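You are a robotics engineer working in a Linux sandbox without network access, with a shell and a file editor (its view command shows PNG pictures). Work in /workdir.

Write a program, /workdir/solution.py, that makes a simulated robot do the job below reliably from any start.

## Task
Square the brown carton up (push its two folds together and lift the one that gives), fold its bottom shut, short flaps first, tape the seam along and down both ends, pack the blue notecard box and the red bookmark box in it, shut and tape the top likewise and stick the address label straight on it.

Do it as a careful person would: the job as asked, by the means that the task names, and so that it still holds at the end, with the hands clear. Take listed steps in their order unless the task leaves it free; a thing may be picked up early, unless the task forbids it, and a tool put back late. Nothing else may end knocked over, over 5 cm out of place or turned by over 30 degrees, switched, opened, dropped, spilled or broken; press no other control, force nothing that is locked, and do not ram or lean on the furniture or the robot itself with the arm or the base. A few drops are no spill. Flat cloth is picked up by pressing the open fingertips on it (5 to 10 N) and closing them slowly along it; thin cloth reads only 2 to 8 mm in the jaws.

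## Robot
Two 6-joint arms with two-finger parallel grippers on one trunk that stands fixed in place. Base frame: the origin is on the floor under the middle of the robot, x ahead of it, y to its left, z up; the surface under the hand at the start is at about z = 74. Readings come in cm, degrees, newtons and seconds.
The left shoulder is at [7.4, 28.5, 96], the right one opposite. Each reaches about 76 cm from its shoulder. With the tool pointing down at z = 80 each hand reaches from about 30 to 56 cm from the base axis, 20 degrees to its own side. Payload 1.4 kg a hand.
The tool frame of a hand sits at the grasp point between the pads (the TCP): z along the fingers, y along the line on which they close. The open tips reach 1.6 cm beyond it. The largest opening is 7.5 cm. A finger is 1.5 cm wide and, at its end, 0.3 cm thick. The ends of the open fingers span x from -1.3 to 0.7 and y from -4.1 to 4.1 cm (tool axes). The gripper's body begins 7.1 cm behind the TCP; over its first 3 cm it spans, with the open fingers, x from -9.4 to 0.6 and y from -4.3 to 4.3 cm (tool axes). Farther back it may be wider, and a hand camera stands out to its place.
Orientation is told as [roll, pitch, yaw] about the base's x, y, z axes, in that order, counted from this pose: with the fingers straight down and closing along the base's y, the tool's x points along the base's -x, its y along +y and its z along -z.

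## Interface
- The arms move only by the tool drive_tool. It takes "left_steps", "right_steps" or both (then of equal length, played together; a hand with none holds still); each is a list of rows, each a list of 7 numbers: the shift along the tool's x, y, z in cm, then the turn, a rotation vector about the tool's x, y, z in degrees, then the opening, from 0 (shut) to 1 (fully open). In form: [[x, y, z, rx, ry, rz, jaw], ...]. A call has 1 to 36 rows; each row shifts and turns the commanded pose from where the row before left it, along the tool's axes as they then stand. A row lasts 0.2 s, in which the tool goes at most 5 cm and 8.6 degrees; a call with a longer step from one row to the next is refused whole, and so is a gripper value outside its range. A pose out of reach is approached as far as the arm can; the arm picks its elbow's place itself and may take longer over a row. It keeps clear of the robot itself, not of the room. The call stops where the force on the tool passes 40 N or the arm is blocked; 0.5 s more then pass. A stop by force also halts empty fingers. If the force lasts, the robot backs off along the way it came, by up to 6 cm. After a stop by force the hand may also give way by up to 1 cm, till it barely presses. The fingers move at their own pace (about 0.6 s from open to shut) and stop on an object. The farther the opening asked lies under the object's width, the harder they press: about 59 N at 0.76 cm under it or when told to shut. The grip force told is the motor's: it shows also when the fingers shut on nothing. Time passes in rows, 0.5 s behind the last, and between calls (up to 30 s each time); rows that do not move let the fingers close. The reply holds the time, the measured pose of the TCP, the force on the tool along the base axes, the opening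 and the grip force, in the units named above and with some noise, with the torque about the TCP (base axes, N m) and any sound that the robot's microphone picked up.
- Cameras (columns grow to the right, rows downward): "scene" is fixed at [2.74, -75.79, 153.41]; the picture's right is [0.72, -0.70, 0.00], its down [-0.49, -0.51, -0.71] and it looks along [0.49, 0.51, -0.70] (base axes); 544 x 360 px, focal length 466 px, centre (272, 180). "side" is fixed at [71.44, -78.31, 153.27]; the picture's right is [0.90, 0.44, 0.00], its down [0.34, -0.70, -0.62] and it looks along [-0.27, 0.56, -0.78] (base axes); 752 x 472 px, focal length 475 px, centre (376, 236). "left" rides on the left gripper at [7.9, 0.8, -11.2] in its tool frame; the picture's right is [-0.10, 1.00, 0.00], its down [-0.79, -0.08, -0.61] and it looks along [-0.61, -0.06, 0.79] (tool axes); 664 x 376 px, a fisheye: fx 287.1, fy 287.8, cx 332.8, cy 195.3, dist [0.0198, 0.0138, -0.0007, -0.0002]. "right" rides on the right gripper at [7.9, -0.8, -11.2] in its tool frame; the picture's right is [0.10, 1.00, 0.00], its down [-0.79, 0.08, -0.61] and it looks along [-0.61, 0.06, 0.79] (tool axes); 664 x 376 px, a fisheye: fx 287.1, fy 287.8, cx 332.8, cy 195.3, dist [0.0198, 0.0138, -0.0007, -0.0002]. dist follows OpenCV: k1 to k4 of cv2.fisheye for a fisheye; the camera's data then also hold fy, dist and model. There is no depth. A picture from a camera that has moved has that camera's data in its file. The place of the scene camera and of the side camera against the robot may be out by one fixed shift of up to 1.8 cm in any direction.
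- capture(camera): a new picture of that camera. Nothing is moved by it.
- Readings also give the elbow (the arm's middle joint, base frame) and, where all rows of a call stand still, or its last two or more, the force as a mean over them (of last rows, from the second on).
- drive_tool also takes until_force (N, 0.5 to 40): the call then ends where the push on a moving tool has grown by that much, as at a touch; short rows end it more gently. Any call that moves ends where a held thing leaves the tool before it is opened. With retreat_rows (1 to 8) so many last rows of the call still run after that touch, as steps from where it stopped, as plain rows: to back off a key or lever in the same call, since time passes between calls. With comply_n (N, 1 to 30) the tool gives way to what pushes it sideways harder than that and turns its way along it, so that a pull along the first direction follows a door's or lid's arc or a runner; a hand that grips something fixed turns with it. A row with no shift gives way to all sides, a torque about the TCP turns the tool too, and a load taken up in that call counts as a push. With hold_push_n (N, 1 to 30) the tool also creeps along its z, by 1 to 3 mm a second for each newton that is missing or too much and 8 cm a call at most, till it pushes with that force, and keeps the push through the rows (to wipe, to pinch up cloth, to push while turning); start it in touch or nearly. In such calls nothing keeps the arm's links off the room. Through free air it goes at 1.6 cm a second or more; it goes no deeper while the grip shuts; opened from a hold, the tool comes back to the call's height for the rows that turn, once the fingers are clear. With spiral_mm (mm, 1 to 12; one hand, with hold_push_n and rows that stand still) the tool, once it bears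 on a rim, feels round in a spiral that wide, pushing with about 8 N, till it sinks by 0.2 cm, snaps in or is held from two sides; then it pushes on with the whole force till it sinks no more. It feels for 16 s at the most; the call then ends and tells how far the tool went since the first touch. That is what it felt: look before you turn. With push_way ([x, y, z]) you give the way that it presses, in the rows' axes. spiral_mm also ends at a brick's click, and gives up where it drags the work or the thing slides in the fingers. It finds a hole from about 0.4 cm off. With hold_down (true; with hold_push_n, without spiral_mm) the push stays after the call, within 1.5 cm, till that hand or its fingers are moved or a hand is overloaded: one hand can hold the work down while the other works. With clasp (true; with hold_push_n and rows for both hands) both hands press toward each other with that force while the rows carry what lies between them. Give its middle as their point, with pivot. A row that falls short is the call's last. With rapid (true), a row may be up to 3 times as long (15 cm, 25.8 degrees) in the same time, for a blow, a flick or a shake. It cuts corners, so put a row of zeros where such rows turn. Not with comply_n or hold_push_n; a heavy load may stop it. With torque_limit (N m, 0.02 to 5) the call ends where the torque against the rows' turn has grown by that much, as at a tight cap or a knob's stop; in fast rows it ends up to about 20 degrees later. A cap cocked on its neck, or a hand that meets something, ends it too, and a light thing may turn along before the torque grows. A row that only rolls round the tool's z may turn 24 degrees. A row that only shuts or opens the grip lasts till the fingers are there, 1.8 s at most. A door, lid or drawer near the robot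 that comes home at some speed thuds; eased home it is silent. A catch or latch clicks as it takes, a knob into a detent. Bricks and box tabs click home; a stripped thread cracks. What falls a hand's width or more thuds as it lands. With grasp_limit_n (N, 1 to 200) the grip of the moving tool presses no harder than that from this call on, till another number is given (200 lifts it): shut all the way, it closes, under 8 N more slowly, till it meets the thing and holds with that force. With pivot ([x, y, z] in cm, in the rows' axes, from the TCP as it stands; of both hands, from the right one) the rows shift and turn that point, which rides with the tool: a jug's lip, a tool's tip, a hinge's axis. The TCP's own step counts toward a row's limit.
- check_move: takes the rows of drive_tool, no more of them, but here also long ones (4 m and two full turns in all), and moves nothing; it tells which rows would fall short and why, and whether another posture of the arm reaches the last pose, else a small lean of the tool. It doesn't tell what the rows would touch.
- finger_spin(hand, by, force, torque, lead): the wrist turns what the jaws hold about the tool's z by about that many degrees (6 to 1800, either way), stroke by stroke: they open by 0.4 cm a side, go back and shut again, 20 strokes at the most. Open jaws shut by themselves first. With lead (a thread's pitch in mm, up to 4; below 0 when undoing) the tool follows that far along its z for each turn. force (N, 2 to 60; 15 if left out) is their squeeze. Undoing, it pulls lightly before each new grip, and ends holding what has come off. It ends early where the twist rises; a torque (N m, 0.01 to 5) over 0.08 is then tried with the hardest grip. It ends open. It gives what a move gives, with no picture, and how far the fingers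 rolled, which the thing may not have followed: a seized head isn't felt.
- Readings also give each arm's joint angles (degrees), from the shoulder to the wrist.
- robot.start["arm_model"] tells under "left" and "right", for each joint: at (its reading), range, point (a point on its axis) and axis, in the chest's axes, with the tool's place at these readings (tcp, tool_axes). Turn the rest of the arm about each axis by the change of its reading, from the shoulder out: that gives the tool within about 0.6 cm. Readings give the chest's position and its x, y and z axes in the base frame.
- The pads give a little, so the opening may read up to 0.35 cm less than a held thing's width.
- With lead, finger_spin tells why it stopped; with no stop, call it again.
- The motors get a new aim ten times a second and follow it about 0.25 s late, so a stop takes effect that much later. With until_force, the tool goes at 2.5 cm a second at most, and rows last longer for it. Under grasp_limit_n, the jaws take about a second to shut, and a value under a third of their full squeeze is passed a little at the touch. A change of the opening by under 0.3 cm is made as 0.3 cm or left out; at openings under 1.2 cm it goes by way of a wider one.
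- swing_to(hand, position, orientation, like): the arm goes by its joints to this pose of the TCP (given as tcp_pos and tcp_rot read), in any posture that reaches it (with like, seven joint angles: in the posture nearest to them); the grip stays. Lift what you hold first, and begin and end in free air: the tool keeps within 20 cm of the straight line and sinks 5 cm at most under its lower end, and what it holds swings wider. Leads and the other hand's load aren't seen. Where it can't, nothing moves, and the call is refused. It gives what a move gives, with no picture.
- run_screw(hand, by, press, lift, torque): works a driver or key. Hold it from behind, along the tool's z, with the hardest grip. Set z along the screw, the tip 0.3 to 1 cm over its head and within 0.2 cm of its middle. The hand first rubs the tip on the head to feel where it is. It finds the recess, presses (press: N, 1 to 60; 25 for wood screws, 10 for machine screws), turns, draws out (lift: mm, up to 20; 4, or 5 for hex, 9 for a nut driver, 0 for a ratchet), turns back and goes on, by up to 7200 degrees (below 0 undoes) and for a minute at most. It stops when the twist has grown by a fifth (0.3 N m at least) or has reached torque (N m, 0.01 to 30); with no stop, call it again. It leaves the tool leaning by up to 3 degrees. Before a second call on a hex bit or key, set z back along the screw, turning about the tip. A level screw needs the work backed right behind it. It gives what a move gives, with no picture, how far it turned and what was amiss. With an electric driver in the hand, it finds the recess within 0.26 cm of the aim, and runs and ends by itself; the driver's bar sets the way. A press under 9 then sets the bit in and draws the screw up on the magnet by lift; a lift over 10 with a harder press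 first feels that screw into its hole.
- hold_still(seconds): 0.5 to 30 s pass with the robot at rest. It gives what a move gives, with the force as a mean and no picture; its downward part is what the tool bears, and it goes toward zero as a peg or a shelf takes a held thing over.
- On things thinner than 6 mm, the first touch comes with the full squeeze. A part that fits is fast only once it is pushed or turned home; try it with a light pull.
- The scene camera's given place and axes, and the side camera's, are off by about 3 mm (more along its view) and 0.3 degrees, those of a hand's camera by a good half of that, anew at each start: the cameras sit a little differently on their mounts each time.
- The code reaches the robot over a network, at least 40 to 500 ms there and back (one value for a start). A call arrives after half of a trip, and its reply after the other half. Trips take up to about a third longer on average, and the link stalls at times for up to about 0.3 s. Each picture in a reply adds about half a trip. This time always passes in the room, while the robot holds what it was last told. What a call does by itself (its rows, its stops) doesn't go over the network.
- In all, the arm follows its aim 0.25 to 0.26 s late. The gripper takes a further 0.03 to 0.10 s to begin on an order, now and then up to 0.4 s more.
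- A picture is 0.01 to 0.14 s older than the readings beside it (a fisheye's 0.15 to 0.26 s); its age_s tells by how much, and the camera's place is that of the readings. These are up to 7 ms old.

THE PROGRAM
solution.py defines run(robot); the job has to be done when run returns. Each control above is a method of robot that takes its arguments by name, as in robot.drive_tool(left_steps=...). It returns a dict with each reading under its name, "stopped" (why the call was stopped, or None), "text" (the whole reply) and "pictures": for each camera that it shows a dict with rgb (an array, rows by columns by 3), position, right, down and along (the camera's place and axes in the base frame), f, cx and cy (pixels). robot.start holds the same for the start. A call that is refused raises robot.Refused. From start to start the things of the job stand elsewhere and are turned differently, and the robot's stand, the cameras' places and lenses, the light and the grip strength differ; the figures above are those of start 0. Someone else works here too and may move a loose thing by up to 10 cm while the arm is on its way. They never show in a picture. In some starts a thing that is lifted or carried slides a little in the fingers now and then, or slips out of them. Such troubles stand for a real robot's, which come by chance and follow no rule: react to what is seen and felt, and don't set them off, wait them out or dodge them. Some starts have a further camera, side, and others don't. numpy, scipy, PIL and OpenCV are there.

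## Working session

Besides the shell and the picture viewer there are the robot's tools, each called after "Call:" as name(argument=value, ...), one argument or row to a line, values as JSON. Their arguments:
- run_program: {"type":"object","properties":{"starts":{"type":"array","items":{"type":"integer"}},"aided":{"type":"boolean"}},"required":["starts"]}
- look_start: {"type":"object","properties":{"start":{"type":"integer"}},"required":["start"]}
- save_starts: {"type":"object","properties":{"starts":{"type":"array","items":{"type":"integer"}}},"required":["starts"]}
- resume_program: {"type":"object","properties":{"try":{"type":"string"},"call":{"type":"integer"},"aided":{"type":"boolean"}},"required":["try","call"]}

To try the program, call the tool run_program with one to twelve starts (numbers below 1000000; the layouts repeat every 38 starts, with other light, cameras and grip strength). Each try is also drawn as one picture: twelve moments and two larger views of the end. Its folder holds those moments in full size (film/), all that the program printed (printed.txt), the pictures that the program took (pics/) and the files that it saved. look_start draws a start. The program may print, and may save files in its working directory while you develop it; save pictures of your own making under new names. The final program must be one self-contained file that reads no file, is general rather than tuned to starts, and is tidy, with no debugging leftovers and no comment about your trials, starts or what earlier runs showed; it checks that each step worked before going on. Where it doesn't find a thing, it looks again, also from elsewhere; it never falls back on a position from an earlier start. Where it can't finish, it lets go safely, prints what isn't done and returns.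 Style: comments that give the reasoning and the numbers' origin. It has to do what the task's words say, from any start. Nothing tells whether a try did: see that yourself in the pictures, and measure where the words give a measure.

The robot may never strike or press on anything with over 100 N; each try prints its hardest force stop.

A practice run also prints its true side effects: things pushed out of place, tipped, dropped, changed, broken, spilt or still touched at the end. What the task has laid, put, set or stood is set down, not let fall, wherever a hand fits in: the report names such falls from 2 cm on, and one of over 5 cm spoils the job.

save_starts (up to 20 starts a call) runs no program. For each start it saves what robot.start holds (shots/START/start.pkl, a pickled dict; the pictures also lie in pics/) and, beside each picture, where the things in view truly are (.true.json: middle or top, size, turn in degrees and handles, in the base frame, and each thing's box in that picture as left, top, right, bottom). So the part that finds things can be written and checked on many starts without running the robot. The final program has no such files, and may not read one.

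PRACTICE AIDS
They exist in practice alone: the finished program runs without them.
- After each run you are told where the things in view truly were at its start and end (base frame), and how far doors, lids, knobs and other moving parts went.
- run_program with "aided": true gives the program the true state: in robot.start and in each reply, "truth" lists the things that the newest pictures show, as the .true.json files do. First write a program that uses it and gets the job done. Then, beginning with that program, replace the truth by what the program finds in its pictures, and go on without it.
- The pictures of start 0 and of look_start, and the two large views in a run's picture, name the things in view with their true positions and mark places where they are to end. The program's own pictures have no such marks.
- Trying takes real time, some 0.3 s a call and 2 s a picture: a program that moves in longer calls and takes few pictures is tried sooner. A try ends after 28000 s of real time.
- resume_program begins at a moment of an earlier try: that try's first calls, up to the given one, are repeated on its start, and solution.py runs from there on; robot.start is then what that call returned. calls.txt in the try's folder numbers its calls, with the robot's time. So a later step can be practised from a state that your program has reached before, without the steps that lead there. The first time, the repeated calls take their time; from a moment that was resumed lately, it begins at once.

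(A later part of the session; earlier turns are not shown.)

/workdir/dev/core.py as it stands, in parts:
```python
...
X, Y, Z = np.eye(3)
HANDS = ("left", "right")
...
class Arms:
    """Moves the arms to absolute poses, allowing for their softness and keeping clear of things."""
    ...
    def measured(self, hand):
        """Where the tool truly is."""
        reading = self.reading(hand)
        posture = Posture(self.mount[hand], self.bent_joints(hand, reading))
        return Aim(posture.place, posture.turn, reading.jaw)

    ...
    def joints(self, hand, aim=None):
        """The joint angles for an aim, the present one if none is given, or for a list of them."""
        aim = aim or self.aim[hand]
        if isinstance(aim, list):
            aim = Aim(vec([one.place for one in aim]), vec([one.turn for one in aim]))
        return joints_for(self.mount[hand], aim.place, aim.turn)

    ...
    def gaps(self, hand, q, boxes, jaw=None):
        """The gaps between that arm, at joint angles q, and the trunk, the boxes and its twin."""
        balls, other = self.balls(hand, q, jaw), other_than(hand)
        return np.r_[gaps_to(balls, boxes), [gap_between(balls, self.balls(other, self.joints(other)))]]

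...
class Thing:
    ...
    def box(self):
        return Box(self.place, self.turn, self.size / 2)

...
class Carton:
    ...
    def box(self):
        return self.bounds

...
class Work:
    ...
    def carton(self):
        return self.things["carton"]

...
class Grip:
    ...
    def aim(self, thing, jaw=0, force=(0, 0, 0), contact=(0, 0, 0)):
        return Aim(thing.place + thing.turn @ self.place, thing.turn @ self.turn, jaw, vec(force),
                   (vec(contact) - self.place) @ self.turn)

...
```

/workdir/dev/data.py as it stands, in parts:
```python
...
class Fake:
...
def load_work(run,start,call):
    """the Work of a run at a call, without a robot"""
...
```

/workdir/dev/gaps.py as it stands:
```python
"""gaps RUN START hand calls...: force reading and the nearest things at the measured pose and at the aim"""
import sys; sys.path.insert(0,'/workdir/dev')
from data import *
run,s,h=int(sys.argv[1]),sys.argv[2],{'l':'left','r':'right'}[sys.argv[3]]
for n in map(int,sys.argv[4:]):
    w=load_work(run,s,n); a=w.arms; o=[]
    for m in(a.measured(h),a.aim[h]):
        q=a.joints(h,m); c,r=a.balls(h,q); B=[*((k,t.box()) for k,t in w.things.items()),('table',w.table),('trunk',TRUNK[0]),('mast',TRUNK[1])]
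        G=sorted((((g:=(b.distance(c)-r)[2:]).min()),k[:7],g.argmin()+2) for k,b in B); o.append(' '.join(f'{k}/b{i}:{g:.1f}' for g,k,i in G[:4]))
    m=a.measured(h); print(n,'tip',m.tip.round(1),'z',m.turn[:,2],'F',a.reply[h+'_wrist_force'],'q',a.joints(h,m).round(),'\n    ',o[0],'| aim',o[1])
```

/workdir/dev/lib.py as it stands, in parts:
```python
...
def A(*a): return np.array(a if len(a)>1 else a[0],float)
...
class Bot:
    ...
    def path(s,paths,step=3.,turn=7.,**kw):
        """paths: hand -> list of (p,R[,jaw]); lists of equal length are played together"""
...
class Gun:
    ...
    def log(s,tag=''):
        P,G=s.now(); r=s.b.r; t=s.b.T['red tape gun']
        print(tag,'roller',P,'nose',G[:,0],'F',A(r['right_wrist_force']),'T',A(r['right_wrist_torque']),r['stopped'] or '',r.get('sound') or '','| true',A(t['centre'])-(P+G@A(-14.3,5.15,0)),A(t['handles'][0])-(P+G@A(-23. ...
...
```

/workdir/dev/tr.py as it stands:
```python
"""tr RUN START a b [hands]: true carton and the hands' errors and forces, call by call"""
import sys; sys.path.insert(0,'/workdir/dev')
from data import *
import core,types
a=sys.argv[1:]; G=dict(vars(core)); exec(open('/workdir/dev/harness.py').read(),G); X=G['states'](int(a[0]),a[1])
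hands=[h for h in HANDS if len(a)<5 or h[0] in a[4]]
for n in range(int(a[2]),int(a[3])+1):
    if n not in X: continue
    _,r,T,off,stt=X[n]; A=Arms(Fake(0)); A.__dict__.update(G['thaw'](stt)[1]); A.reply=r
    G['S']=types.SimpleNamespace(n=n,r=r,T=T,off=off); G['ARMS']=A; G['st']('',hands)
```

```bash
cd /workdir && cat > /tmp/h8.py <<'EOF'
import sys; sys.path.insert(0,'/workdir/dev')
from plan import *
for n in (334,335,336,337,338,339):
    w=load_work(100,24,n); A=w.arms; print(n,'q',A.joints('left').round(),'meas',A.joints('left',A.measured('left')).round(),A.aim['left'].place.round(1),A.gaps('left',A.joints('left'),[w.carton.box(),w.table],1).round(1),A.gaps('left',A.joints('left',A.measured('left')),[w.carton.box(),w.table],1).round(1),[k for k in A.reply if 'reach' in k],w.carton.place,w.carton.yaw)
EOF
python3 /tmp/h8.py; sed -n 333,340p runs/100_start24/calls.txt | cut -c1-200; python3 dev/gaps.py 100 24 l 335 336 337; grep -n "def sliding" -A10 src/*.py; python3 dev/tr.py 100 24 360 380 | cut -c1-170
```

```text
334 q [-29.  34.  65.  61. -36.  -7.] meas [-29.  34.  65.  61. -36.  -7.] [39.3 -0.6 98.8] [20.2 22.6  0.7 21.4 21.8] [20.1 22.6  0.5 21.1 21.6] [] [ 43.01 -12.54  86.2 ] 124.32363354831256
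335 q [-50.   8. 141. -33.  -1. -69.] meas [-50.   7. 139. -38.  -3. -70.] [30.9 -6.7 91.5] [ 3.6 16.7 -0.9 13.3 16.3] [ 5.8 17.1 -1.5 16.8 16.8] [] [ 43.01 -12.54  86.2 ] 124.32363354831256
336 q [-49.   9. 144. -36.   2. -71.] meas [-50.   7. 142. -43.  -1. -72.] [31.4 -5.1 90. ] [ 2.5 16.9 -1.9 11.8 17. ] [ 5.7 17.4 -1.2 16.8 17.2] [] [ 43.01 -12.54  86.2 ] 124.32363354831256
337 q [-49.   9. 144. -36.   2. -71.] meas [-50.   7. 143. -43.  -1. -72.] [31.4 -5.1 90. ] [ 2.5 16.9 -1.9 11.8 17. ] [ 5.7 17.3 -1.  16.8 17.4] [] [ 43.01 -12.54  86.2 ] 124.32363354831256
338 q [-50.  13. 139. -35.   2. -71.] meas [-50.  13. 136. -42.   2. -72.] [32.8 -7.2 90. ] [ 3.2 18.3 -2.3 11.8 12.2] [ 6.2 18.2 -3.6 16.4 13. ] [] [ 43.01 -12.54  86.2 ] 124.32363354831256
339 q [-52.  13. 138. -33.  14. -78.] meas [-52.  13. 136. -41.  14. -79.] [34.  -6.6 90. ] [ 3.8 17.6 -3.7 11.8 12.2] [ 7.3 17.7 -3.6 16.5 13. ] [] [ 43.01 -12.54  86.2 ] 124.32363354831256
333 724.6 s drive_tool
334 727.5 s drive_tool
335 736.1 s drive_tool
336 737.3 s drive_tool
337 738.2 s swing_to
338 740.8 s drive_tool
339 742.9 s drive_tool
340 745.5 s drive_tool
335 tip [32.2 -9.8 94.6] z [ 0.58 -0.74 -0.34] F [-1.6, 0.1, 5.1] q [-50.   7. 139. -38.  -3. -70.] 
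     carton/b38:-1.5 trunk/b17:5.8 table/b38:16.8 mast/b17:17.1 | aim carton/b33:-0.9 trunk/b17:3.6 table/b38:13.3 mast/b17:16.7
336 tip [32.9 -9.  94.7] z [ 0.63 -0.71 -0.31] F [-0.7, -1.7, 5.7] q [-50.   7. 142. -43.  -1. -72.] 
     carton/b38:-1.2 trunk/b17:5.7 table/b38:16.8 mast/b17:17.4 | aim carton/b32:-1.9 trunk/b17:2.5 table/b38:11.8 mast/b17:16.9
337 tip [32.8 -8.8 94.7] z [ 0.63 -0.71 -0.31] F [-1.1, -2.3, 4.9] q [-50.   7. 143. -43.  -1. -72.] 
     carton/b38:-1.0 trunk/b17:5.7 table/b38:16.8 mast/b17:17.3 | aim carton/b32:-1.9 trunk/b17:2.5 table/b38:11.8 mast/b17:16.9
src/60_square.py:187:def sliding(carton, goal, share=1.0):
src/60_square.py-188-    change = vec(*(goal.place - carton.place)[:2], wrap(goal.yaw - carton.yaw))
src/60_square.py-189-    return [carton.slid(k * change) for k in np.linspace(0, share, 7)]
src/60_square.py-190-
src/60_square.py-191-
src/60_square.py-192-def drags(carton, goal):
src/60_square.py-193-    """Ways to drag the carton towards the goal: one hand can only shift it, two can also turn it.
src/60_square.py-194-
src/60_square.py-195-    The pads' rubber touches only while the fingers tilt by under 30 degrees, and the pull adds a few.
src/60_square.py-196-    """
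src/60_square.py-197-    single = [(sliding(carton, goal), {"right": (np.zeros(3), pointing(20, tilt))}) for tilt in (10, 24)]
#360  c[48.9 -5.7 86.1] hd101 dz0.00 th90 sh87 B:90,90,90,90 T:0,-0,-1,1 L e[-0.2 0.0 0.0] F[0.2 -0.1 -0.1] w7.5 R e[-0.0 0.0 0.2] F[0.2 0.3 -0.6] w7.5
#361  c[48.9 -5.7 86.1] hd101 dz0.00 th90 sh87 B:90,90,90,90 T:0,-0,-1,1 L e[-0.2 0.0 0.0] F[0.2 -0.0 -0.2] w7.5 R e[-0.1 0.1 0.1] F[0.1 -0.1 -0.4] w7.5
#362  c[48.9 -5.7 86.1] hd101 dz0.00 th90 sh87 B:90,90,90,90 T:0,-0,-1,1 L e[-0.0 -0.1 0.0] F[0.0 0.1 -0.0] w7.5 R e[-0.1 0.1 0.1] F[0.1 -0.0 -0.4] w7.5
#363  c[48.9 -5.7 86.1] hd101 dz0.00 th90 sh87 B:90,90,90,90 T:0,-0,-1,1 L e[-0.1 -0.1 -0.0] F[0.1 0.2 0.4] w7.5 R e[-0.0 0.3 0.2] F[-0.2 -0.5 -1.6] w7.5
#364  c[48.9 -5.7 86.1] hd101 dz0.00 th90 sh87 B:90,90,90,90 T:0,-0,-1,1 L e[-0.1 -0.1 -0.0] F[0.2 0.2 0.7] w7.5 R e[0.1 -0.0 0.2] F[0.4 0.7 -0.7] w7.5
#365  c[48.9 -5.7 86.1] hd101 dz0.00 th90 sh87 B:90,90,90,90 T:0,-0,-1,1 L e[-0.0 0.3 0.2] F[1.0 -2.5 -1.3] w7.5 R e[0.1 -0.0 0.3] F[0.4 0.5 -0.6] w7.5
#366  c[49.0 -5.8 86.2] hd102 dz-0.01 th90 sh87 B:90,90,90,90 T:0,-0,-1,1 L e[-0.2 0.0 0.1] F[2.2 -8.9 -0.5] w7.5 R e[0.0 0.2 0.3] F[-1.5 7.4 -0.3] w7.5
#367  c[45.3 -10.1 86.2] hd134 dz-0.00 th90 sh87 B:90,90,90,90 T:0,-0,0,1 L e[-0.1 0.2 0.1] F[7.7 -8.6 -2.2] w7.5 R e[0.0 0.0 0.1] F[-5.7 5.7 -0.6] w7.5
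#368  c[45.2 -10.0 86.1] hd135 dz0.00 th90 sh87 B:90,90,90,90 T:0,-0,0,1 L e[-0.1 0.1 -0.2] F[0.2 -0.3 -0.0] w7.5 R e[-0.1 0.1 0.3] F[0.2 0.2 -0.6] w7.5
#369  c[43.1 9.5 86.5] hd31 dz-0.98 th90 sh87 B:90,90,90,90 T:1,-0,-1,1 L e[-0.1 -0.0 -0.1] F[0.1 -0.1 1.0] w7.5 R e[-0.0 0.1 0.3] F[0.2 0.2 -0.7] w7.5
#370  c[43.1 9.5 86.5] hd31 dz-0.98 th0 sh87 B:90,90,90,90 T:1,-0,-1,1 L e[-0.1 -0.0 -0.0] F[0.3 -0.0 0.4] w7.5 R e[-0.0 0.1 0.3] F[0.2 0.2 -0.7] w7.5
#371  c[43.1 9.5 86.5] hd31 dz-0.98 th0 sh87 B:90,90,90,90 T:1,-0,-1,1 L e[-0.1 -0.0 -0.0] F[0.2 -0.0 0.3] w7.5 R e[0.0 0.2 0.2] F[0.4 -0.1 -0.6] w7.5
#372  c[43.1 9.5 86.5] hd31 dz-0.98 th0 sh87 B:90,90,90,90 T:1,-0,-1,1 L e[-0.1 -0.0 -0.0] F[0.2 -0.0 0.3] w7.5 R e[0.0 0.2 0.2] F[0.4 -0.1 -0.6] w7.5
#373  c[43.1 9.5 86.5] hd31 dz-0.98 th0 sh87 B:90,90,90,90 T:1,-0,-1,1 L e[-0.1 -0.0 -0.0] F[0.2 -0.0 0.3] w7.5 R e[0.0 0.2 0.2] F[0.4 -0.1 -0.6] w7.5
#374  c[43.1 9.5 86.5] hd31 dz-0.98 th0 sh87 B:90,90,90,90 T:1,-0,-1,1 L e[-0.1 -0.0 -0.0] F[0.2 -0.0 0.3] w7.5 R e[0.0 0.2 0.2] F[0.4 -0.1 -0.6] w7.5
#375  c[43.1 9.5 86.5] hd31 dz-0.98 th0 sh87 B:90,90,90,90 T:1,-0,-1,1 L e[-0.1 -0.0 -0.0] F[0.2 -0.0 0.3] w7.5 R e[0.0 0.2 0.2] F[0.4 -0.1 -0.6] w7.5
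#376  c[43.1 9.5 86.5] hd31 dz-0.98 th0 sh87 B:90,90,90,90 T:1,-0,-1,1 L e[-0.1 -0.0 -0.0] F[0.2 -0.0 0.3] w7.5 R e[0.0 0.2 0.2] F[0.4 -0.1 -0.6] w7.5
#377  c[43.1 9.5 86.5] hd31 dz-0.98 th0 sh87 B:90,90,90,90 T:1,-0,-1,1 L e[-0.1 0.0 0.0] F[0.1 -0.1 -0.2] w7.5 R e[0.0 0.2 0.2] F[0.4 -0.1 -0.5] w7.5
#378  c[43.1 9.5 86.5] hd31 dz-0.98 th0 sh87 B:90,90,90,90 T:1,-0,-1,1 L e[-0.0 0.0 0.0] F[0.0 -0.1 -0.4] w7.5 R e[0.0 0.2 0.2] F[0.4 -0.1 -0.5] w7.5
#379  c[43.1 9.5 86.5] hd31 dz-0.98 th0 sh87 B:90,90,90,90 T:1,-0,-1,1 L e[-0.0 0.0 0.0] F[0.1 -0.1 -0.2] w7.5 R e[-0.0 0.1 -0.0] F[-0.0 -0.2 0.1] w7.5
#380  c[43.1 9.5 86.5] hd31 dz-0.98 th0 sh87 B:90,90,90,90 T:1,-0,-1,1 L e[-0.0 0.0 0.0] F[0.0 -0.1 -0.3] w7.5 R e[-0.0 0.3 0.1] F[0.2 -0.3 -0.3] w7.5
```

```bash
cd /workdir && sed -n 1,125p src/30_shapes.py; grep -n "AJAR\|^SHUT" src/*.py | head -20
```

```text
# ---------------------------------------------------------------- shapes in pictures

def above(value, edge, soft=0.04):
    return np.clip((value - edge) / (2 * soft) + 0.5, 0, 1)


def colour_classes(colours, view):
    """How well each pixel fits each material, from 0 to 1.

    The table is neutral grey, so its colour in the same picture takes out the lamp and the camera.
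    The edges lie midway between the materials' log colour ratios.
    """
    tint, light = tint_and_light(colours)
    tint, light = tint - view.table_tint, light - view.table_light
    # An overexposed channel may be brighter than it reads, so it never counts as the darker one.
    dim = 9.0 * (colours < 250)
    redder, yellower = (np.clip(tint[..., k] - tint[..., k + 1], -dim[..., k], dim[..., k + 1]) for k in (0, 1))
    red = above(redder, 0.25, 0.08) * above(0.55 * redder, yellower)
    card = above(yellower, 0.15) * above(yellower, 0.9 * redder)
    roll = above(yellower, 0.45, 0.1)
    blue = above(-redder - yellower, 0.2, 0.06)
    white = above(light, 0.45, 0.1) * above(0.14, np.abs(yellower)) * above(0.3, np.abs(redder))
    pale = above(light, 0.4, 0.1) * above(yellower, -0.14) * above(redder, -0.15)
    # Glare turns any material pale or white, and the small boxes have white in their print.
    return {"card": np.maximum(card, 0.5 * white), "gun": np.max([red, roll, 0.7 * pale], axis=0), "white": white,
            "blue": np.maximum(blue, 0.75 * white), "red": np.maximum(red, 0.75 * white), "pure red": red}


def silhouette(size, pixels, parts):
    """A mask of the convex parts, whose corners fall on those pixels."""
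    mask, pixels, first = np.zeros(size, np.uint8), (16 * pixels).astype(np.int32), 0
    for part in parts:
        corners, first = pixels[first:first + len(part)], first + len(part)
        if len(part) > 4:
            cv2.fillConvexPoly(mask, cv2.convexHull(corners), 1, cv2.LINE_8, 4)
        elif cv2.contourArea(corners, oriented=True) < 0:
            # Four corners stand for a plate of bare metal, which from its outer side hides the rest.
            cv2.fillConvexPoly(mask, corners, 0, cv2.LINE_8, 4)
    return mask


class Sight:
    """What one picture says about a thing: a cut-out around it, each pixel for it or against it."""

    def __init__(self, view, centre, radius, material, table, others=()):
        ray = centre - view.place
        far = np.linalg.norm(ray)
        slope = min(1.4, radius / np.sqrt(max(far ** 2 - radius ** 2, 1)))
        self.place, self.turn = view.place, axes(ray, view.turn[:, 0] + 1e-3)
        self.focal = min(1.3 * view.focal[0], 130 / slope)
        self.half = int(self.focal * slope)
        steps = np.arange(-self.half, self.half + 1) / self.focal
        self.rays = np.stack(np.broadcast_arrays(steps, steps[:, None], 1), axis=-1) @ self.turn.T
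        self.colours, free = view.sample(self.place + self.rays)
        for other in others:
            free &= self.cover(other.parts()) == 0
        classes = colour_classes(self.colours, view)
        votes = 2 * classes[material] - 1
        # Beyond the table the room may have any dull colour, so there only pure red proves a match.
        behind = self.place + self.rays * (TABLE - self.place[2]) / np.minimum(self.rays[..., 2:], -1e-3)
        votes = np.where((table.distance(behind) < 0.1) | (classes["pure red"] > 0.9), votes, np.minimum(votes, 0))
        self.votes = (votes * free).astype(np.float32)
        # A pixel's area at the thing, with the sharper picture counting for more.
        self.weight = far / self.focal

    def cover(self, parts):
        p = (np.concatenate(parts) - self.place) @ self.turn
        return silhouette(self.rays.shape[:2], self.half + self.focal * p[:, :2] / np.maximum(p[:, 2:], 1), parts)

    def score(self, parts):
        return self.weight * float(np.vdot(self.votes, self.cover(parts)))


def score(sights, thing):
    parts = thing.parts()
    return sum(sight.score(parts) for sight in sights)


def agreement(sights, parts):
    """From -1 to 1, how far the pixels inside the outline show the thing, and the share seen at all."""
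    masks = [sight.cover(parts) for sight in sights]
    seen = sum(s.weight * np.abs(s.votes[m > 0]).sum() for s, m in zip(sights, masks))
    whole = sum(s.weight * m.sum() for s, m in zip(sights, masks))
    return sum(sight.score(parts) for sight in sights) / (seen + 1), seen / (whole + 1)


def best_fit(sights, shape, spread):
    """The changes to a shape, expected to be about as large as spread, that suit the pictures best.

    An evolution strategy: try a cloud of changes, then move and reshape the cloud towards the best.
    """
    random, size = np.random.default_rng(0), len(spread)
    middle, cloud = np.zeros(size), np.eye(size)
    for _ in range(14 + 2 * size):
        tries = random.multivariate_normal(middle, cloud, 16 + 4 * size)
        scores = [score(sights, shape(one * spread)) - 0.5 * one @ one for one in tries]
        best = tries[np.argsort(scores)[-4 - size:]] - middle
        middle, cloud = middle + best.mean(axis=0), 0.4 * cloud + 0.6 * best.T @ best / len(best)
    return shape(middle * spread)


def block(x, y, z):
    """The corners of a block between those limits."""
    return vec([(a, b, c) for a in x for b in y for c in z])


def drum(x, y, z, radius):
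    return vec([(x + radius * cos(a), y + radius * sin(a), c) for a in range(0, 360, 20) for c in z])


@dataclass
class Thing:
    """A rigid thing: its outline as convex parts, and the box around it, in its own frame."""
    name: str
    material: str
    size: np.ndarray
    outline: list
    place: np.ndarray = field(default_factory=lambda: np.zeros(3))
    turn: np.ndarray = field(default_factory=lambda: np.eye(3))

    def parts(self):
        return [self.place + part @ self.turn.T for part in self.outline]

    def box(self):
src/30_shapes.py:268:SHUT = np.full(4, 90.0)
src/65_flaps.py:161:AJAR = vec(86, 86, 45, 45)
src/90_job.py:117:    folded = [replace(work.carton, upper=AJAR * (1, 1, *which)) for which in ((1, 1), (1, 0), (0, 1))]
src/90_job.py:130:            work.note(replace(work.carton, upper=AJAR))
```

```bash
cd /workdir && sed -n 125,275p src/30_shapes.py; python3 dev/tr.py 100 25 376 386 l| cut -c1-170; python3 dev/gaps.py 100 25 l 378 379 380 381; sed -n 376,384p runs/100_start25/calls.txt
```

```text
    def box(self):
        return Box(self.place, self.turn, self.size / 2)

    def slid(self, change):
        return replace(self, place=self.place + (*change[:2], 0), turn=turned(Z * change[2]) @ self.turn)

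    def tumbled(self, change):
        return replace(self, place=self.place + change[:3], turn=turned(change[3:]) @ self.turn)

    @property
    def yaw(self):
        return heading(self.turn[:, 0])


def brick(name, material, size, height=None):
    size = vec(size)
    return Thing(name, material, size, [block(*np.outer(size, (-0.5, 0.5)))],
                 Z * (TABLE + (height or size[2] / 2)))


def lidded(name, material, size):
    """A box of which only the lid, the upper three fifths, is coloured."""
    x, y, z = np.outer(size, (-0.5, 0.5))
    return replace(brick(name, material, size), outline=[block(x, y, z * (0.2, 1))])


def plan_votes(views, material, height, table):
    """On a 1 cm grid at that height: how far the pictures agree that the material is there."""
    grid = PLAN[::PER_CM, ::PER_CM] * (1, 1, 0) + Z * height
    total, count = np.zeros(grid.shape[:2]), np.zeros(grid.shape[:2])
    for view in views:
        colours, free = view.sample(grid)
        rays = grid - view.place
        weight = free * np.maximum(-rays[..., 2] / np.linalg.norm(rays, axis=-1) - 0.3, 0)
        total += weight * (2 * colour_classes(colours, view)[material] - 1)
        count += weight
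    votes = (total / (count + 0.05)).astype(np.float32)
    return grid, np.where(table.distance(PLAN[::PER_CM, ::PER_CM]) < 0.1, votes, np.minimum(votes, 0))


def search_plan(views, thing, table, others=()):
    """The place and turn, to about 1 cm and 5 degrees, at which the thing's plan fits best."""
    grid, votes = plan_votes(views, thing.material, thing.place[2], table)
    for parts in (other.parts() for other in others):
        votes[silhouette(votes.shape, np.concatenate(parts)[:, 1::-1] - grid[0, 0, 1::-1], parts) > 0] = -0.5
    half = int(np.linalg.norm((np.concatenate(thing.parts()) - thing.place)[:, :2], axis=1).max()) + 3
    best = (-np.inf, None)
    for yaw in range(0, 360, 6):
        parts = thing.slid((0, 0, yaw)).parts()
        inside = silhouette((2 * half + 1,) * 2, (np.concatenate(parts) - thing.place)[:, 1::-1] + half, parts)
        # The rim around it must not be of the same colour, or any larger patch would do.
        rim = cv2.dilate(inside, np.ones((5, 5), np.uint8)) - inside
        fit = cv2.filter2D(votes, -1, inside / inside.sum() - 0.5 * rim / rim.sum(),
                           borderType=cv2.BORDER_CONSTANT)
        at = np.unravel_index(fit.argmax(), fit.shape)
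        if fit[at] > best[0]:
            best = (fit[at], thing.slid((*(grid[at] - thing.place)[:2], yaw)))
    return best[1]


# ---------------------------------------------------------------- the things of the job

# Sizes are those of the things themselves. The carton: between the middles of its walls.
LENGTH, WIDTH, HEIGHT, CARD = 21.0, 14.4, 9.6, 0.35
# Per wall (two short, two long): its flaps' creases from mid-height, their length and width.
CREASE, FLAP, FLAP_WIDTH = vec(4.4, 4.4, 4.8, 4.8), vec(7.2, 7.2, 7.4, 7.4), vec(13.4, 13.4, 20.4, 20.4)


@dataclass
class Carton:
    """The axes run along the long walls, across them, and through the tube to its upper end.

    Walls and flaps are counted: short at +x, short at -x, long at +y, long at -y.
    A flap is at 0 degrees in line with its wall and at 90 when shut.
    """
    place: np.ndarray
    turn: np.ndarray
    corner: float = 90.0
    upper: np.ndarray = field(default_factory=lambda: np.zeros(4))
    lower: np.ndarray = field(default_factory=lambda: np.zeros(4))
    name = "carton"
    material = "card"

    def walls(self):
        """Each wall's middle, the direction along it and its inward normal."""
        d, n, _ = self.turn.T
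        short, out = n * sin(self.corner) - d * cos(self.corner), d * sin(self.corner) + n * cos(self.corner)
        middles = self.place + vec(d * LENGTH, -d * LENGTH, short * WIDTH, -short * WIDTH) / 2
        return middles, vec(short, short, d, d), vec(-out, out, -n, n)

    def parts(self):
        middles, along, inward = self.walls()
        u = self.turn[:, 2]
        plates = [(middles, along * vec(WIDTH, WIDTH, LENGTH, LENGTH)[:, None], CREASE[:, None] * 2 * u, inward)]
        for end, angles in ((u, self.upper[:, None]), (-u, self.lower[:, None])):
            reach = (end * cos(angles) + inward * sin(angles)) * FLAP[:, None]
            plates.append((middles + CREASE[:, None] * end + reach / 2, along * FLAP_WIDTH[:, None], reach,
                           inward * cos(angles) - end * sin(angles)))
        signs = block((-0.5, 0.5), (-0.5, 0.5), (-CARD / 2, CARD / 2))
        return [part for centres, *edges in plates for part in centres[:, None] + signs @ np.stack(edges, axis=1)]

    def hinge(self, k):
        """The middle of an upper flap's crease, and the way in which it folds."""
        middles, _, inward = self.walls()
        return middles[k] + CREASE[k] * self.turn[:, 2], inward[k]

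    def box(self):
        return self.bounds

    @cached_property
    def bounds(self):
        corners = (np.concatenate(self.parts()) - self.place) @ self.turn
        low, high = corners.min(axis=0), corners.max(axis=0)
        return Box(self.place + self.turn @ (low + high) / 2, self.turn, (high - low) / 2)

    def slid(self, change):
        return replace(self, place=self.place + (*change[:2], 0), turn=turned(Z * change[2]) @ self.turn)

    def bent(self, change):
        """Slid, with its corner angle changed, and the upper flaps if the change goes on."""
        corner = self.corner + change[3]
        rise = self.turn[2, 1] * WIDTH / 2 * (sin(corner) - sin(self.corner))
        return replace(self, place=self.place + rise * Z, corner=corner,
                       upper=self.upper + (change[4:] if len(change) > 4 else 0)).slid(change)

    @property
    def yaw(self):
        return heading(self.turn[:, 0])


def lying_carton(place, yaw, corner):
    """The tube on one of its long walls."""
    d = level(yaw)
    return Carton(vec(*place[:2], TABLE + CARD / 2 + WIDTH / 2 * sin(corner)), np.c_[d, Z, cross(d, Z)], corner)


def standing_carton(place, yaw, on_flaps):
    """The tube on end: on its open flaps, or on its shut bottom."""
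    if on_flaps:
        return Carton(vec(*place[:2], TABLE + CREASE[2] + FLAP[2]), turned(Z * yaw))
    return Carton(vec(*place[:2], TABLE + CREASE[2] + CARD / 2), turned(Z * yaw), lower=SHUT)


SHUT = np.full(4, 90.0)
# Two layers of card with a little air between them.
FLAT = 3.5
GOODS = (lidded("blue notecard box", "blue", (5.4, 9.6, 3.2)), lidded("red bookmark box", "red", (4.6, 12, 2.6)))
# To the arms the label is thick, or it would slip between the balls that stand for a hand.
LABEL = replace(brick("label", "white", (6.4, 9.6, 0.02), height=7.5), size=vec(6.4, 9.6, 2.4))
FEEDER = brick("label feeder", None, (12, 11.8, 7.5))
# The leaflet leans back on a stand; its white lower margin is what is looked for.
#376  c[38.8 -2.0 79.5] hd86 dz0.04 th-83 sh87 B:90,90,90,90 T:4,-0,-3,1 L e[2.9 -1.4 3.1] F[-0.2 1.9 -10.8] w6.5
#377  c[39.5 -2.1 80.1] hd82 dz0.10 th-70 sh87 B:90,90,90,90 T:12,-0,-3,1 L e[7.7 -3.1 6.6] F[-0.6 2.4 -17.6] w6.6
#378  c[39.5 -2.1 80.1] hd82 dz0.10 th-70 sh87 B:90,90,90,90 T:12,-0,-3,1 L e[7.7 -3.1 6.6] F[-0.6 2.4 -17.6] w6.6
#379  c[39.5 -2.1 80.1] hd82 dz0.10 th-70 sh87 B:90,90,90,90 T:12,-0,-3,1 L e[7.7 -3.1 6.6] F[-0.6 2.4 -17.6] w6.6
#380  c[39.5 -2.1 80.1] hd82 dz0.10 th-70 sh87 B:90,90,90,90 T:12,-0,-3,1 L e[7.7 -3.1 6.6] F[-0.6 2.4 -17.6] w6.6
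#381  c[39.7 -3.2 79.0] hd84 dz0.00 th-90 sh87 B:90,90,90,90 T:1,-0,-2,0 L e[4.3 -1.8 2.1] F[-3.1 1.9 -4.5] w5.1
#382  c[39.7 -3.2 79.0] hd84 dz0.00 th-90 sh87 B:90,90,90,90 T:1,-0,-2,0 L e[-0.3 0.1 0.0] F[0.5 -0.1 0.2] w2.1
#383  c[39.7 -3.2 79.0] hd84 dz0.00 th-90 sh87 B:90,90,90,90 T:1,-0,-2,0 L e[0.3 0.1 0.5] F[0.4 -0.6 -0.7] w0.0
#384  c[39.7 -3.2 79.0] hd84 dz0.00 th-90 sh87 B:90,90,90,90 T:1,-0,-2,0 L e[0.2 -0.0 0.1] F[-0.1 0.0 0.6] w0.0
#385  c[39.7 -3.2 79.0] hd84 dz0.00 th-90 sh87 B:90,90,90,90 T:-2,-0,-2,0 L e[0.0 0.0 0.1] F[-0.1 0.0 -2.1] w0.0
#386  c[40.1 -3.2 79.0] hd86 dz0.00 th-90 sh87 B:90,90,90,90 T:-2,-0,-2,0 L e[0.0 -0.1 -0.2] F[-0.3 0.1 -2.0] w5.4
378 tip [50.5 16.  81.6] z [ 0.29 -0.14 -0.95] F [1.3, 2.0, 15.7] q [-21.  36.  94.  34.  -4.  78.] 
     carton/b18:-1.0 label f/b38:2.7 red boo/b32:4.5 label/b38:4.9 | aim carton/b10:-0.3 red boo/b39:0.4 table/b38:1.0 label/b25:5.8
379 tip [50.5 16.  81.6] z [ 0.29 -0.14 -0.95] F [1.3, 2.0, 15.7] q [-21.  36.  94.  34.  -4.  78.] 
     carton/b18:-1.0 label f/b38:2.7 red boo/b32:4.5 label/b38:4.9 | aim carton/b10:-0.3 red boo/b39:0.4 table/b38:1.0 label/b25:5.8
380 tip [50.5 16.  81.6] z [ 0.29 -0.14 -0.95] F [1.3, 2.0, 15.7] q [-21.  36.  94.  34.  -4.  78.] 
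     carton/b18:-1.0 label f/b38:2.7 red boo/b32:4.5 label/b38:4.9 | aim carton/b10:-0.3 red boo/b39:0.4 table/b38:1.0 label/b25:5.8
381 tip [47.1 17.3 77.1] z [ 0.16 -0.07 -0.99] F [-0.4, 0.9, 0.1] q [-22.  41.  96.  36.  -3.  78.] 
     carton/b19:-1.1 red boo/b32:1.6 table/b32:3.1 label/b25:4.9 | aim red boo/b32:-1.6 carton/b10:-0.3 table/b32:1.0 label/b25:5.8
376 882.7 s drive_tool
377 884.3 s drive_tool
378 885.5 s hold_still
379 885.8 s capture
380 886.2 s capture
381 888.4 s drive_tool
382 890.9 s drive_tool
383 898.2 s drive_tool
384 899.2 s swing_to
```

```bash
cd /workdir && cat > /tmp/h9.py <<'EOF'
import sys; sys.path.insert(0,'/workdir/dev')
from data import *
import core,re
G=dict(vars(core)); exec(open('/workdir/dev/harness.py').read(),G)
for run in sys.argv[1:]:
  for dd in sorted(glob.glob(f'/workdir/runs/{int(run):03d}_start*')):
    s=dd.split('start')[-1]; X=G['states'](int(run),s); A=Arms(Fake(0)); L=open(dd+'/log.txt').read(); steps=[int(x) for x in re.findall(r'== \d+ \w+: call (\d+)',L)]; o=[]; prev=None
    for n in sorted(X):
        _,r,T,off,stt=X[n]; D=G['thaw'](stt); A.__dict__.update(D[1]); A.reply=r; st=np.searchsorted(steps,n)
        if st==0: continue
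        for h in HANDS:
            e=np.linalg.norm(A.measured(h).place-A.aim[h].place)
            if e>1.6 and not A.aim[h].force.any() and (st,h,round(e))!=prev: o.append(f'{n}{h[0]}s{st}:{e:.1f}'); prev=(st,h,round(e))
    print(run,s,*o)
EOF
python3 /tmp/h9.py 99 100
```

```text
99 10 133ls4:3.0 351rs7:26.6 573ls9:2.6 758rs14:26.1 760ls14:2.3 763ls14:4.5 797rs14:1.8 835rs14:3.6 837ls14:2.2 840ls14:4.4 874rs14:1.7
99 14 125ls4:2.3 319ls9:2.8 488rs14:5.5 574rs14:17.7 575ls14:6.9 575rs14:17.8 576ls14:6.9 576rs14:17.8 577ls14:6.9 577rs14:20.0 578ls14:3.8 578rs14:20.0 580rs14:32.8 673rs14:14.6 674rs14:19.5 677rs14:18.9 679rs14:17.1 680rs14:24.7 723rs14:9.6 724rs14:11.1
99 16 178ls3:2.1 203ls4:3.2 203rs4:5.7 204ls4:4.1 204rs4:5.7 206rs4:1.8 419ls9:2.4
99 18 99rs3:2.0 126ls4:2.5 316ls9:2.5 361ls11:22.7
99 19 133ls4:2.4 338ls9:2.4 365rs10:29.6
99 20 151ls4:2.6 341ls9:2.4
99 21 115ls4:2.3 321ls9:2.8
99 22 126ls4:2.2 316ls9:2.8
99 42 135ls4:3.1 324ls9:2.9
99 49 124ls4:2.8 313ls9:2.5
99 53 124ls4:2.5 316ls9:2.4
99 83 147ls4:2.4 349ls9:2.7
100 23 125ls4:3.0 318ls9:2.3
100 24 163ls4:2.0 335ls7:4.1 336ls7:5.9
100 25 150ls4:1.8 340ls9:2.8 376ls11:4.3 377ls11:10.1 381ls11:4.8
100 26 133ls4:2.8 338ls9:2.6
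100 27 366ls9:2.5
100 28 132ls4:2.1 352ls9:3.8
100 30 151ls4:2.5 365ls9:2.5
100 31 152ls4:2.0 352ls9:2.6
100 34 77ls2:1.6 143ls4:2.0 335ls9:2.7
100 35 132ls4:3.0 586ls9:2.3
100 36 77ls2:1.6 159ls4:2.7 352ls9:3.6 389ls11:3.0
100 37 146ls4:2.2 351ls9:2.5
```

```bash
cd /workdir && wc -l src/*.py && cat src/70_tape.py
```

```text
   108 src/00_head.py
   402 src/10_arm.py
   205 src/20_eyes.py
   284 src/30_shapes.py
   352 src/40_room.py
   286 src/50_carry.py
   254 src/60_square.py
   255 src/65_flaps.py
   173 src/70_tape.py
   104 src/75_turn.py
    79 src/77_pack.py
   160 src/80_label.py
   171 src/90_job.py
  2833 total


# ---------------------------------------------------------------- taping

# In the gun's frame: the roller that presses the tape on.
ROLLER, ROLLER_RADIUS = vec(14.25, -5.15, 0), 1.1
# From the carton's middle to the roller's, when it runs on an end wall.
ON_WALL = (LENGTH + CARD) / 2 + ROLLER_RADIUS


def gun_on(carton, along, up, lean):
    """The gun with its roller so far along and above the seam's middle, its handle leaning ahead."""
    d = level(carton.yaw)
    nose, back = -Z * cos(lean) - d * sin(lean), Z * sin(lean) - d * cos(lean)
    turn = np.c_[nose, back, cross(nose, back)]
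    return replace(GUN, place=top_of(carton) + along * d + up * Z - turn @ ROLLER, turn=turn)


def rolling(carton, grip, steps):
    """Aims for steps of: along, up, lean, push along, push down."""
    return [grip.aim(gun_on(carton, along, up, lean), 0, ahead * level(carton.yaw) - down * Z, ROLLER)
            for along, up, lean, ahead, down in steps]


# The tape sticks from about 3.5 N on, and the joints' friction takes 1.5 N of each push. Round an edge
# the roller goes through the air; if it skips 5 cm of the way, the strip breaks off.
AT_THE_WALL = (-ON_WALL, -5, -35)
UP_THE_WALL = ((*AT_THE_WALL, 5.5, 0), (-ON_WALL, -2.2, -30, 5.5, 0))
OVER_THE_EDGE = ((-ON_WALL, -1.5, -25, 2, 0), (-ON_WALL, 1.3, -15, 0, -1), (-9.6, 1.3, -5, 0, 0))
ONTO_THE_TOP = (OVER_THE_EDGE[-1], (-9.6, 1.1, 0, 0, 7), (-4, 1.1, 10, 1, 7))
ALONG_THE_TOP = ((2, 1.1, 25, 1, 8), (8, 1.1, 42, 1, 8), (9.5, 1.1, 46, 1, 7))
DOWN_THE_WALL = ((10, 1.1, 48, 0, 1), (12.2, 1.1, 48, 0.5, 0), (12.2, -1.9, 48, 0, 1), (ON_WALL, -1.9, 48, -5, 2),
                 (ON_WALL, -4, 48, -5, 2), (ON_WALL, -5.5, 48, -5, 2))
CUTTING = ((ON_WALL, -5.5, 40, -5, 0), (ON_WALL, -5.5, 32, -5, 0), (13.5, -5.5, 25, -3, 0), (16, -4, 25, 0, 0))
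# A free length of 10 cm tears off at the blade.
TEARING = ((15, 7, 25, 0, 0),)
BEFORE_THE_WALL = (-16, -5, -35, 0, 0)
# Back over the carton, not past it: beside it the table may end.
GOING_BACK = ((15, 4, 25, 0, 0), (8, 4, 25, 0, 0), (0, 4, 15, 0, 0), (-9, 4, -5, 0, 0), (-15, 3, -20, 0, 0),
              (-16, -1, -30, 0, 0), BEFORE_THE_WALL)
TAPE_RUN = UP_THE_WALL + OVER_THE_EDGE + ONTO_THE_TOP + ALONG_THE_TOP + DOWN_THE_WALL + CUTTING + TEARING + GOING_BACK


def steadying(carton, hold, force=0.0):
    """The shut left fingers on the far flap, clear of the tape, against the gun's push on the last wall."""
    along, towards, tilt, roll = hold
    return tips_at(top_of(carton) + carton.turn @ vec(along, -5.3, 0.1), pointing(towards, tilt, roll), 0, -force * Z)


HOLDS = list(product((5, 2, -2), (-105, -90), (72, 60), (-80, -45, 0)))
HOLDING_FORCE = 13
ACROSS_SEAM = (180, 50)


def hold_for(work, carton):
    """The best way for the left hand to steady the carton while the gun passes, and the room left."""
    arms, load = work.arms, TAPING.load(GUN)
    way = rolling(carton, TAPING, ALONG_THE_TOP + DOWN_THE_WALL + CUTTING + GOING_BACK)
    gun_arm = arms.commanded_balls("right", way, load)
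    handle_end = vec([aim.place + aim.turn @ load.balls[0, :3] for aim in way])

    def rate(hold):
        steady = steadying(carton, hold, HOLDING_FORCE)
        yield slack(arms.joints("left", steady.shifted(4 * Z))) - 2
        yield work.ease(replace(carton, upper=SHUT), without=[GUN.name], loads={"right": load}, right=way, left=steady)
        # The robot lets the right fingers come no nearer than 5.2 cm to the left elbow.
        yield gap_between(arms.commanded_balls("left", [steady]), gun_arm).min() - 5.2
        # The handle swings out towards the left forearm, and meets it 10.4 cm from the middle of its widest part.
        left = Posture(arms.mount["left"], arms.joints("left", steady))
        yield np.linalg.norm(handle_end - (0.8 * left.forearm_root + 0.2 * left.knuckle), axis=1).min() - 10.4

    return roomiest(HOLDS, rate, 2.7)


def roll_on(work, grip, steps, holding):
    """Take the gun through the steps while the left hand takes up its push. Returns what was heard."""
    arms, d = work.arms, level(work.carton.yaw)
    arms.heard = ""
    # One call a step: the arms then catch up with their aims, and the roller cuts no corners.
    for aim in rolling(work.carton, grip, steps):
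        arms.move(step=1, turn=4, right=aim, left=replace(holding, force=holding.force - 0.5 * (aim.force @ d) * d))
    return arms.heard


def roller_along(work, grip):
    gun = grip.held(GUN, work.arms.measured("right"))
    return (gun.place + gun.turn @ ROLLER - work.carton.place) @ level(work.carton.yaw)


def caught_up(work, grip, steps):
    """The steps, farther on by what the roller is behind the first: the tape's pull holds the soft arm back."""
    lag = np.clip(steps[0][0] - roller_along(work, grip), 0, 1.2)
    return [(along + lag, *rest) for along, *rest in steps]


def follow_wall(work, grip):
    """The push may have slid the carton along; the roller shows where its wall now is."""
    work.note(work.carton.slid((roller_along(work, grip) + ON_WALL) * level(work.carton.yaw)))


def lay_tape(work, grip, pressing, hold):
    """Lay one strip from end wall to end wall. Tape that sticks and unwinds is heard to rip."""
    arms = work.arms
    # Only the table's friction, a quarter of this force at worst, holds the carton against the roller.
    pressing = replace(pressing, force=-22 * Z)
    for push in (5.5, 7):
        heard = roll_on(work, grip, [(*AT_THE_WALL, force, 0) for force in (1, push)], pressing)
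        follow_wall(work, grip)
        if "rip" in heard:
            break
    roll_on(work, grip, UP_THE_WALL, pressing)
    follow_wall(work, grip)
    roll_on(work, grip, OVER_THE_EDGE, pressing)
    roll_on(work, grip, caught_up(work, grip, ONTO_THE_TOP), pressing)
    check(roller_along(work, grip) > -8, "the roller has not got onto the top")
    # From here on the tape holds the flaps down, and the left hand makes way for the gun.
    arms.move(left=[replace(pressing, force=np.zeros(3)), pressing.backed(6)])
    beside, steady = steadying(work.carton, hold), steadying(work.carton, hold, HOLDING_FORCE)
    work.travel(GUN.name, left=beside.shifted(4 * Z))
    arms.move(step=1, left=[beside, steady])
    roll_on(work, grip, ALONG_THE_TOP, steady)
    roll_on(work, grip, [*caught_up(work, grip, ALONG_THE_TOP[-1:]), *DOWN_THE_WALL], steady)
    if "snap" not in roll_on(work, grip, CUTTING, steady):
        roll_on(work, grip, TEARING, steady)
    back = rolling(work.carton, grip, GOING_BACK)
    arms.move(right=back, left=[beside] + [beside.backed(3).shifted(2 * Z)] * (len(back) - 1))


def tape_seam(work):
    arms, hold = work.arms, hold_for(work, work.carton)[0]
    open_on, pressing = on_both_longs(work.carton, ACROSS_SEAM, 4, 35, 0), shutting(work.carton, ACROSS_SEAM, 4)
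    grip = pick(work, "right", GUN.name, lambda gun: TAPING)
    work.travel(left=open_on.shifted(5 * Z))
    arms.move(step=1, left=[open_on, *pressing])
    work.note(replace(work.carton, upper=SHUT))
    parked, (ready,) = work.things[GUN.name], rolling(work.carton, grip, [BEFORE_THE_WALL])
    arms.move(step=1, right=grip.aim(parked).shifted(LOW * Z))
    carry(work, "right", GUN.name, skimming(work, "right", GUN, grip, grip.aim(parked), ready))
    grip = seated(work, "right", GUN, grip)
    lay_tape(work, grip, pressing[-1], hold)
    carry(work, "right", GUN.name, skimming(work, "right", GUN, grip, grip.aim(parked), arms.aim["right"])[::-1])
    put(work, "right", parked, seated(work, "right", GUN, grip))


def bare_share(views, middle, way, steps):
    """The share of those steps along a face's middle line at which there is seen to be no tape.

    Against the card beside it, the tape is redder by 0.25 and yellower by 0.6 in log colour; where it
    glares it is pinker by 0.15 instead. Pixels that are overexposed or whiter than the card tell nothing.
    """
    across = np.arange(-6, 6.1, 0.25)
    points = middle + steps[:, None, None] * way[0] + across[:, None] * cross(*way)
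    votes = np.zeros(len(steps))
    for view in views:
        colours, free = view.sample(points)
        hues, sides = -np.diff(tint_and_light(colours)[0], axis=-1), free & (np.abs(across) > 4)
        sharpness = (unit(view.place - middle) @ way[1] - 0.25) * view.focal[0] / np.linalg.norm(view.place - middle)
        if sharpness > 0 and sides.sum() > 10:
            redder, yellower = np.moveaxis(hues - np.median(hues[sides], axis=0), -1, 0)
            taped = (redder > 0.08) | (yellower > 0.25) | (redder - yellower > 0.09)
            vote = np.where(taped, 2, -1.0 * (colours.max(axis=-1) < 245) * (yellower > -0.12))
            votes += sharpness * (vote * free)[:, np.abs(across) < 0.8].sum(axis=1)
    return (votes < 0).mean()


def gaps_in_tape(work):
    """The shares that lack tape: of the seam, and of the first 4 cm down each end wall."""
    carton, top, d = work.carton, top_of(work.carton), level(work.carton.yaw)
    ends = [(top + out * (LENGTH + CARD) / 2, out) for out in (d, -d)]
    views = [view for hand, (edge, out) in zip(HANDS, ends) for view in work.look_at(hand, edge, 20, (45, 60), out)]
    views += work.picture(*work.eyes.fixed)
    return [bare_share(views, top, (d, Z), np.arange(-10, 10, 0.25)),
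            *(bare_share(views, edge, (-Z, out), np.arange(1.2, 4, 0.2)) for edge, out in ends)]
```

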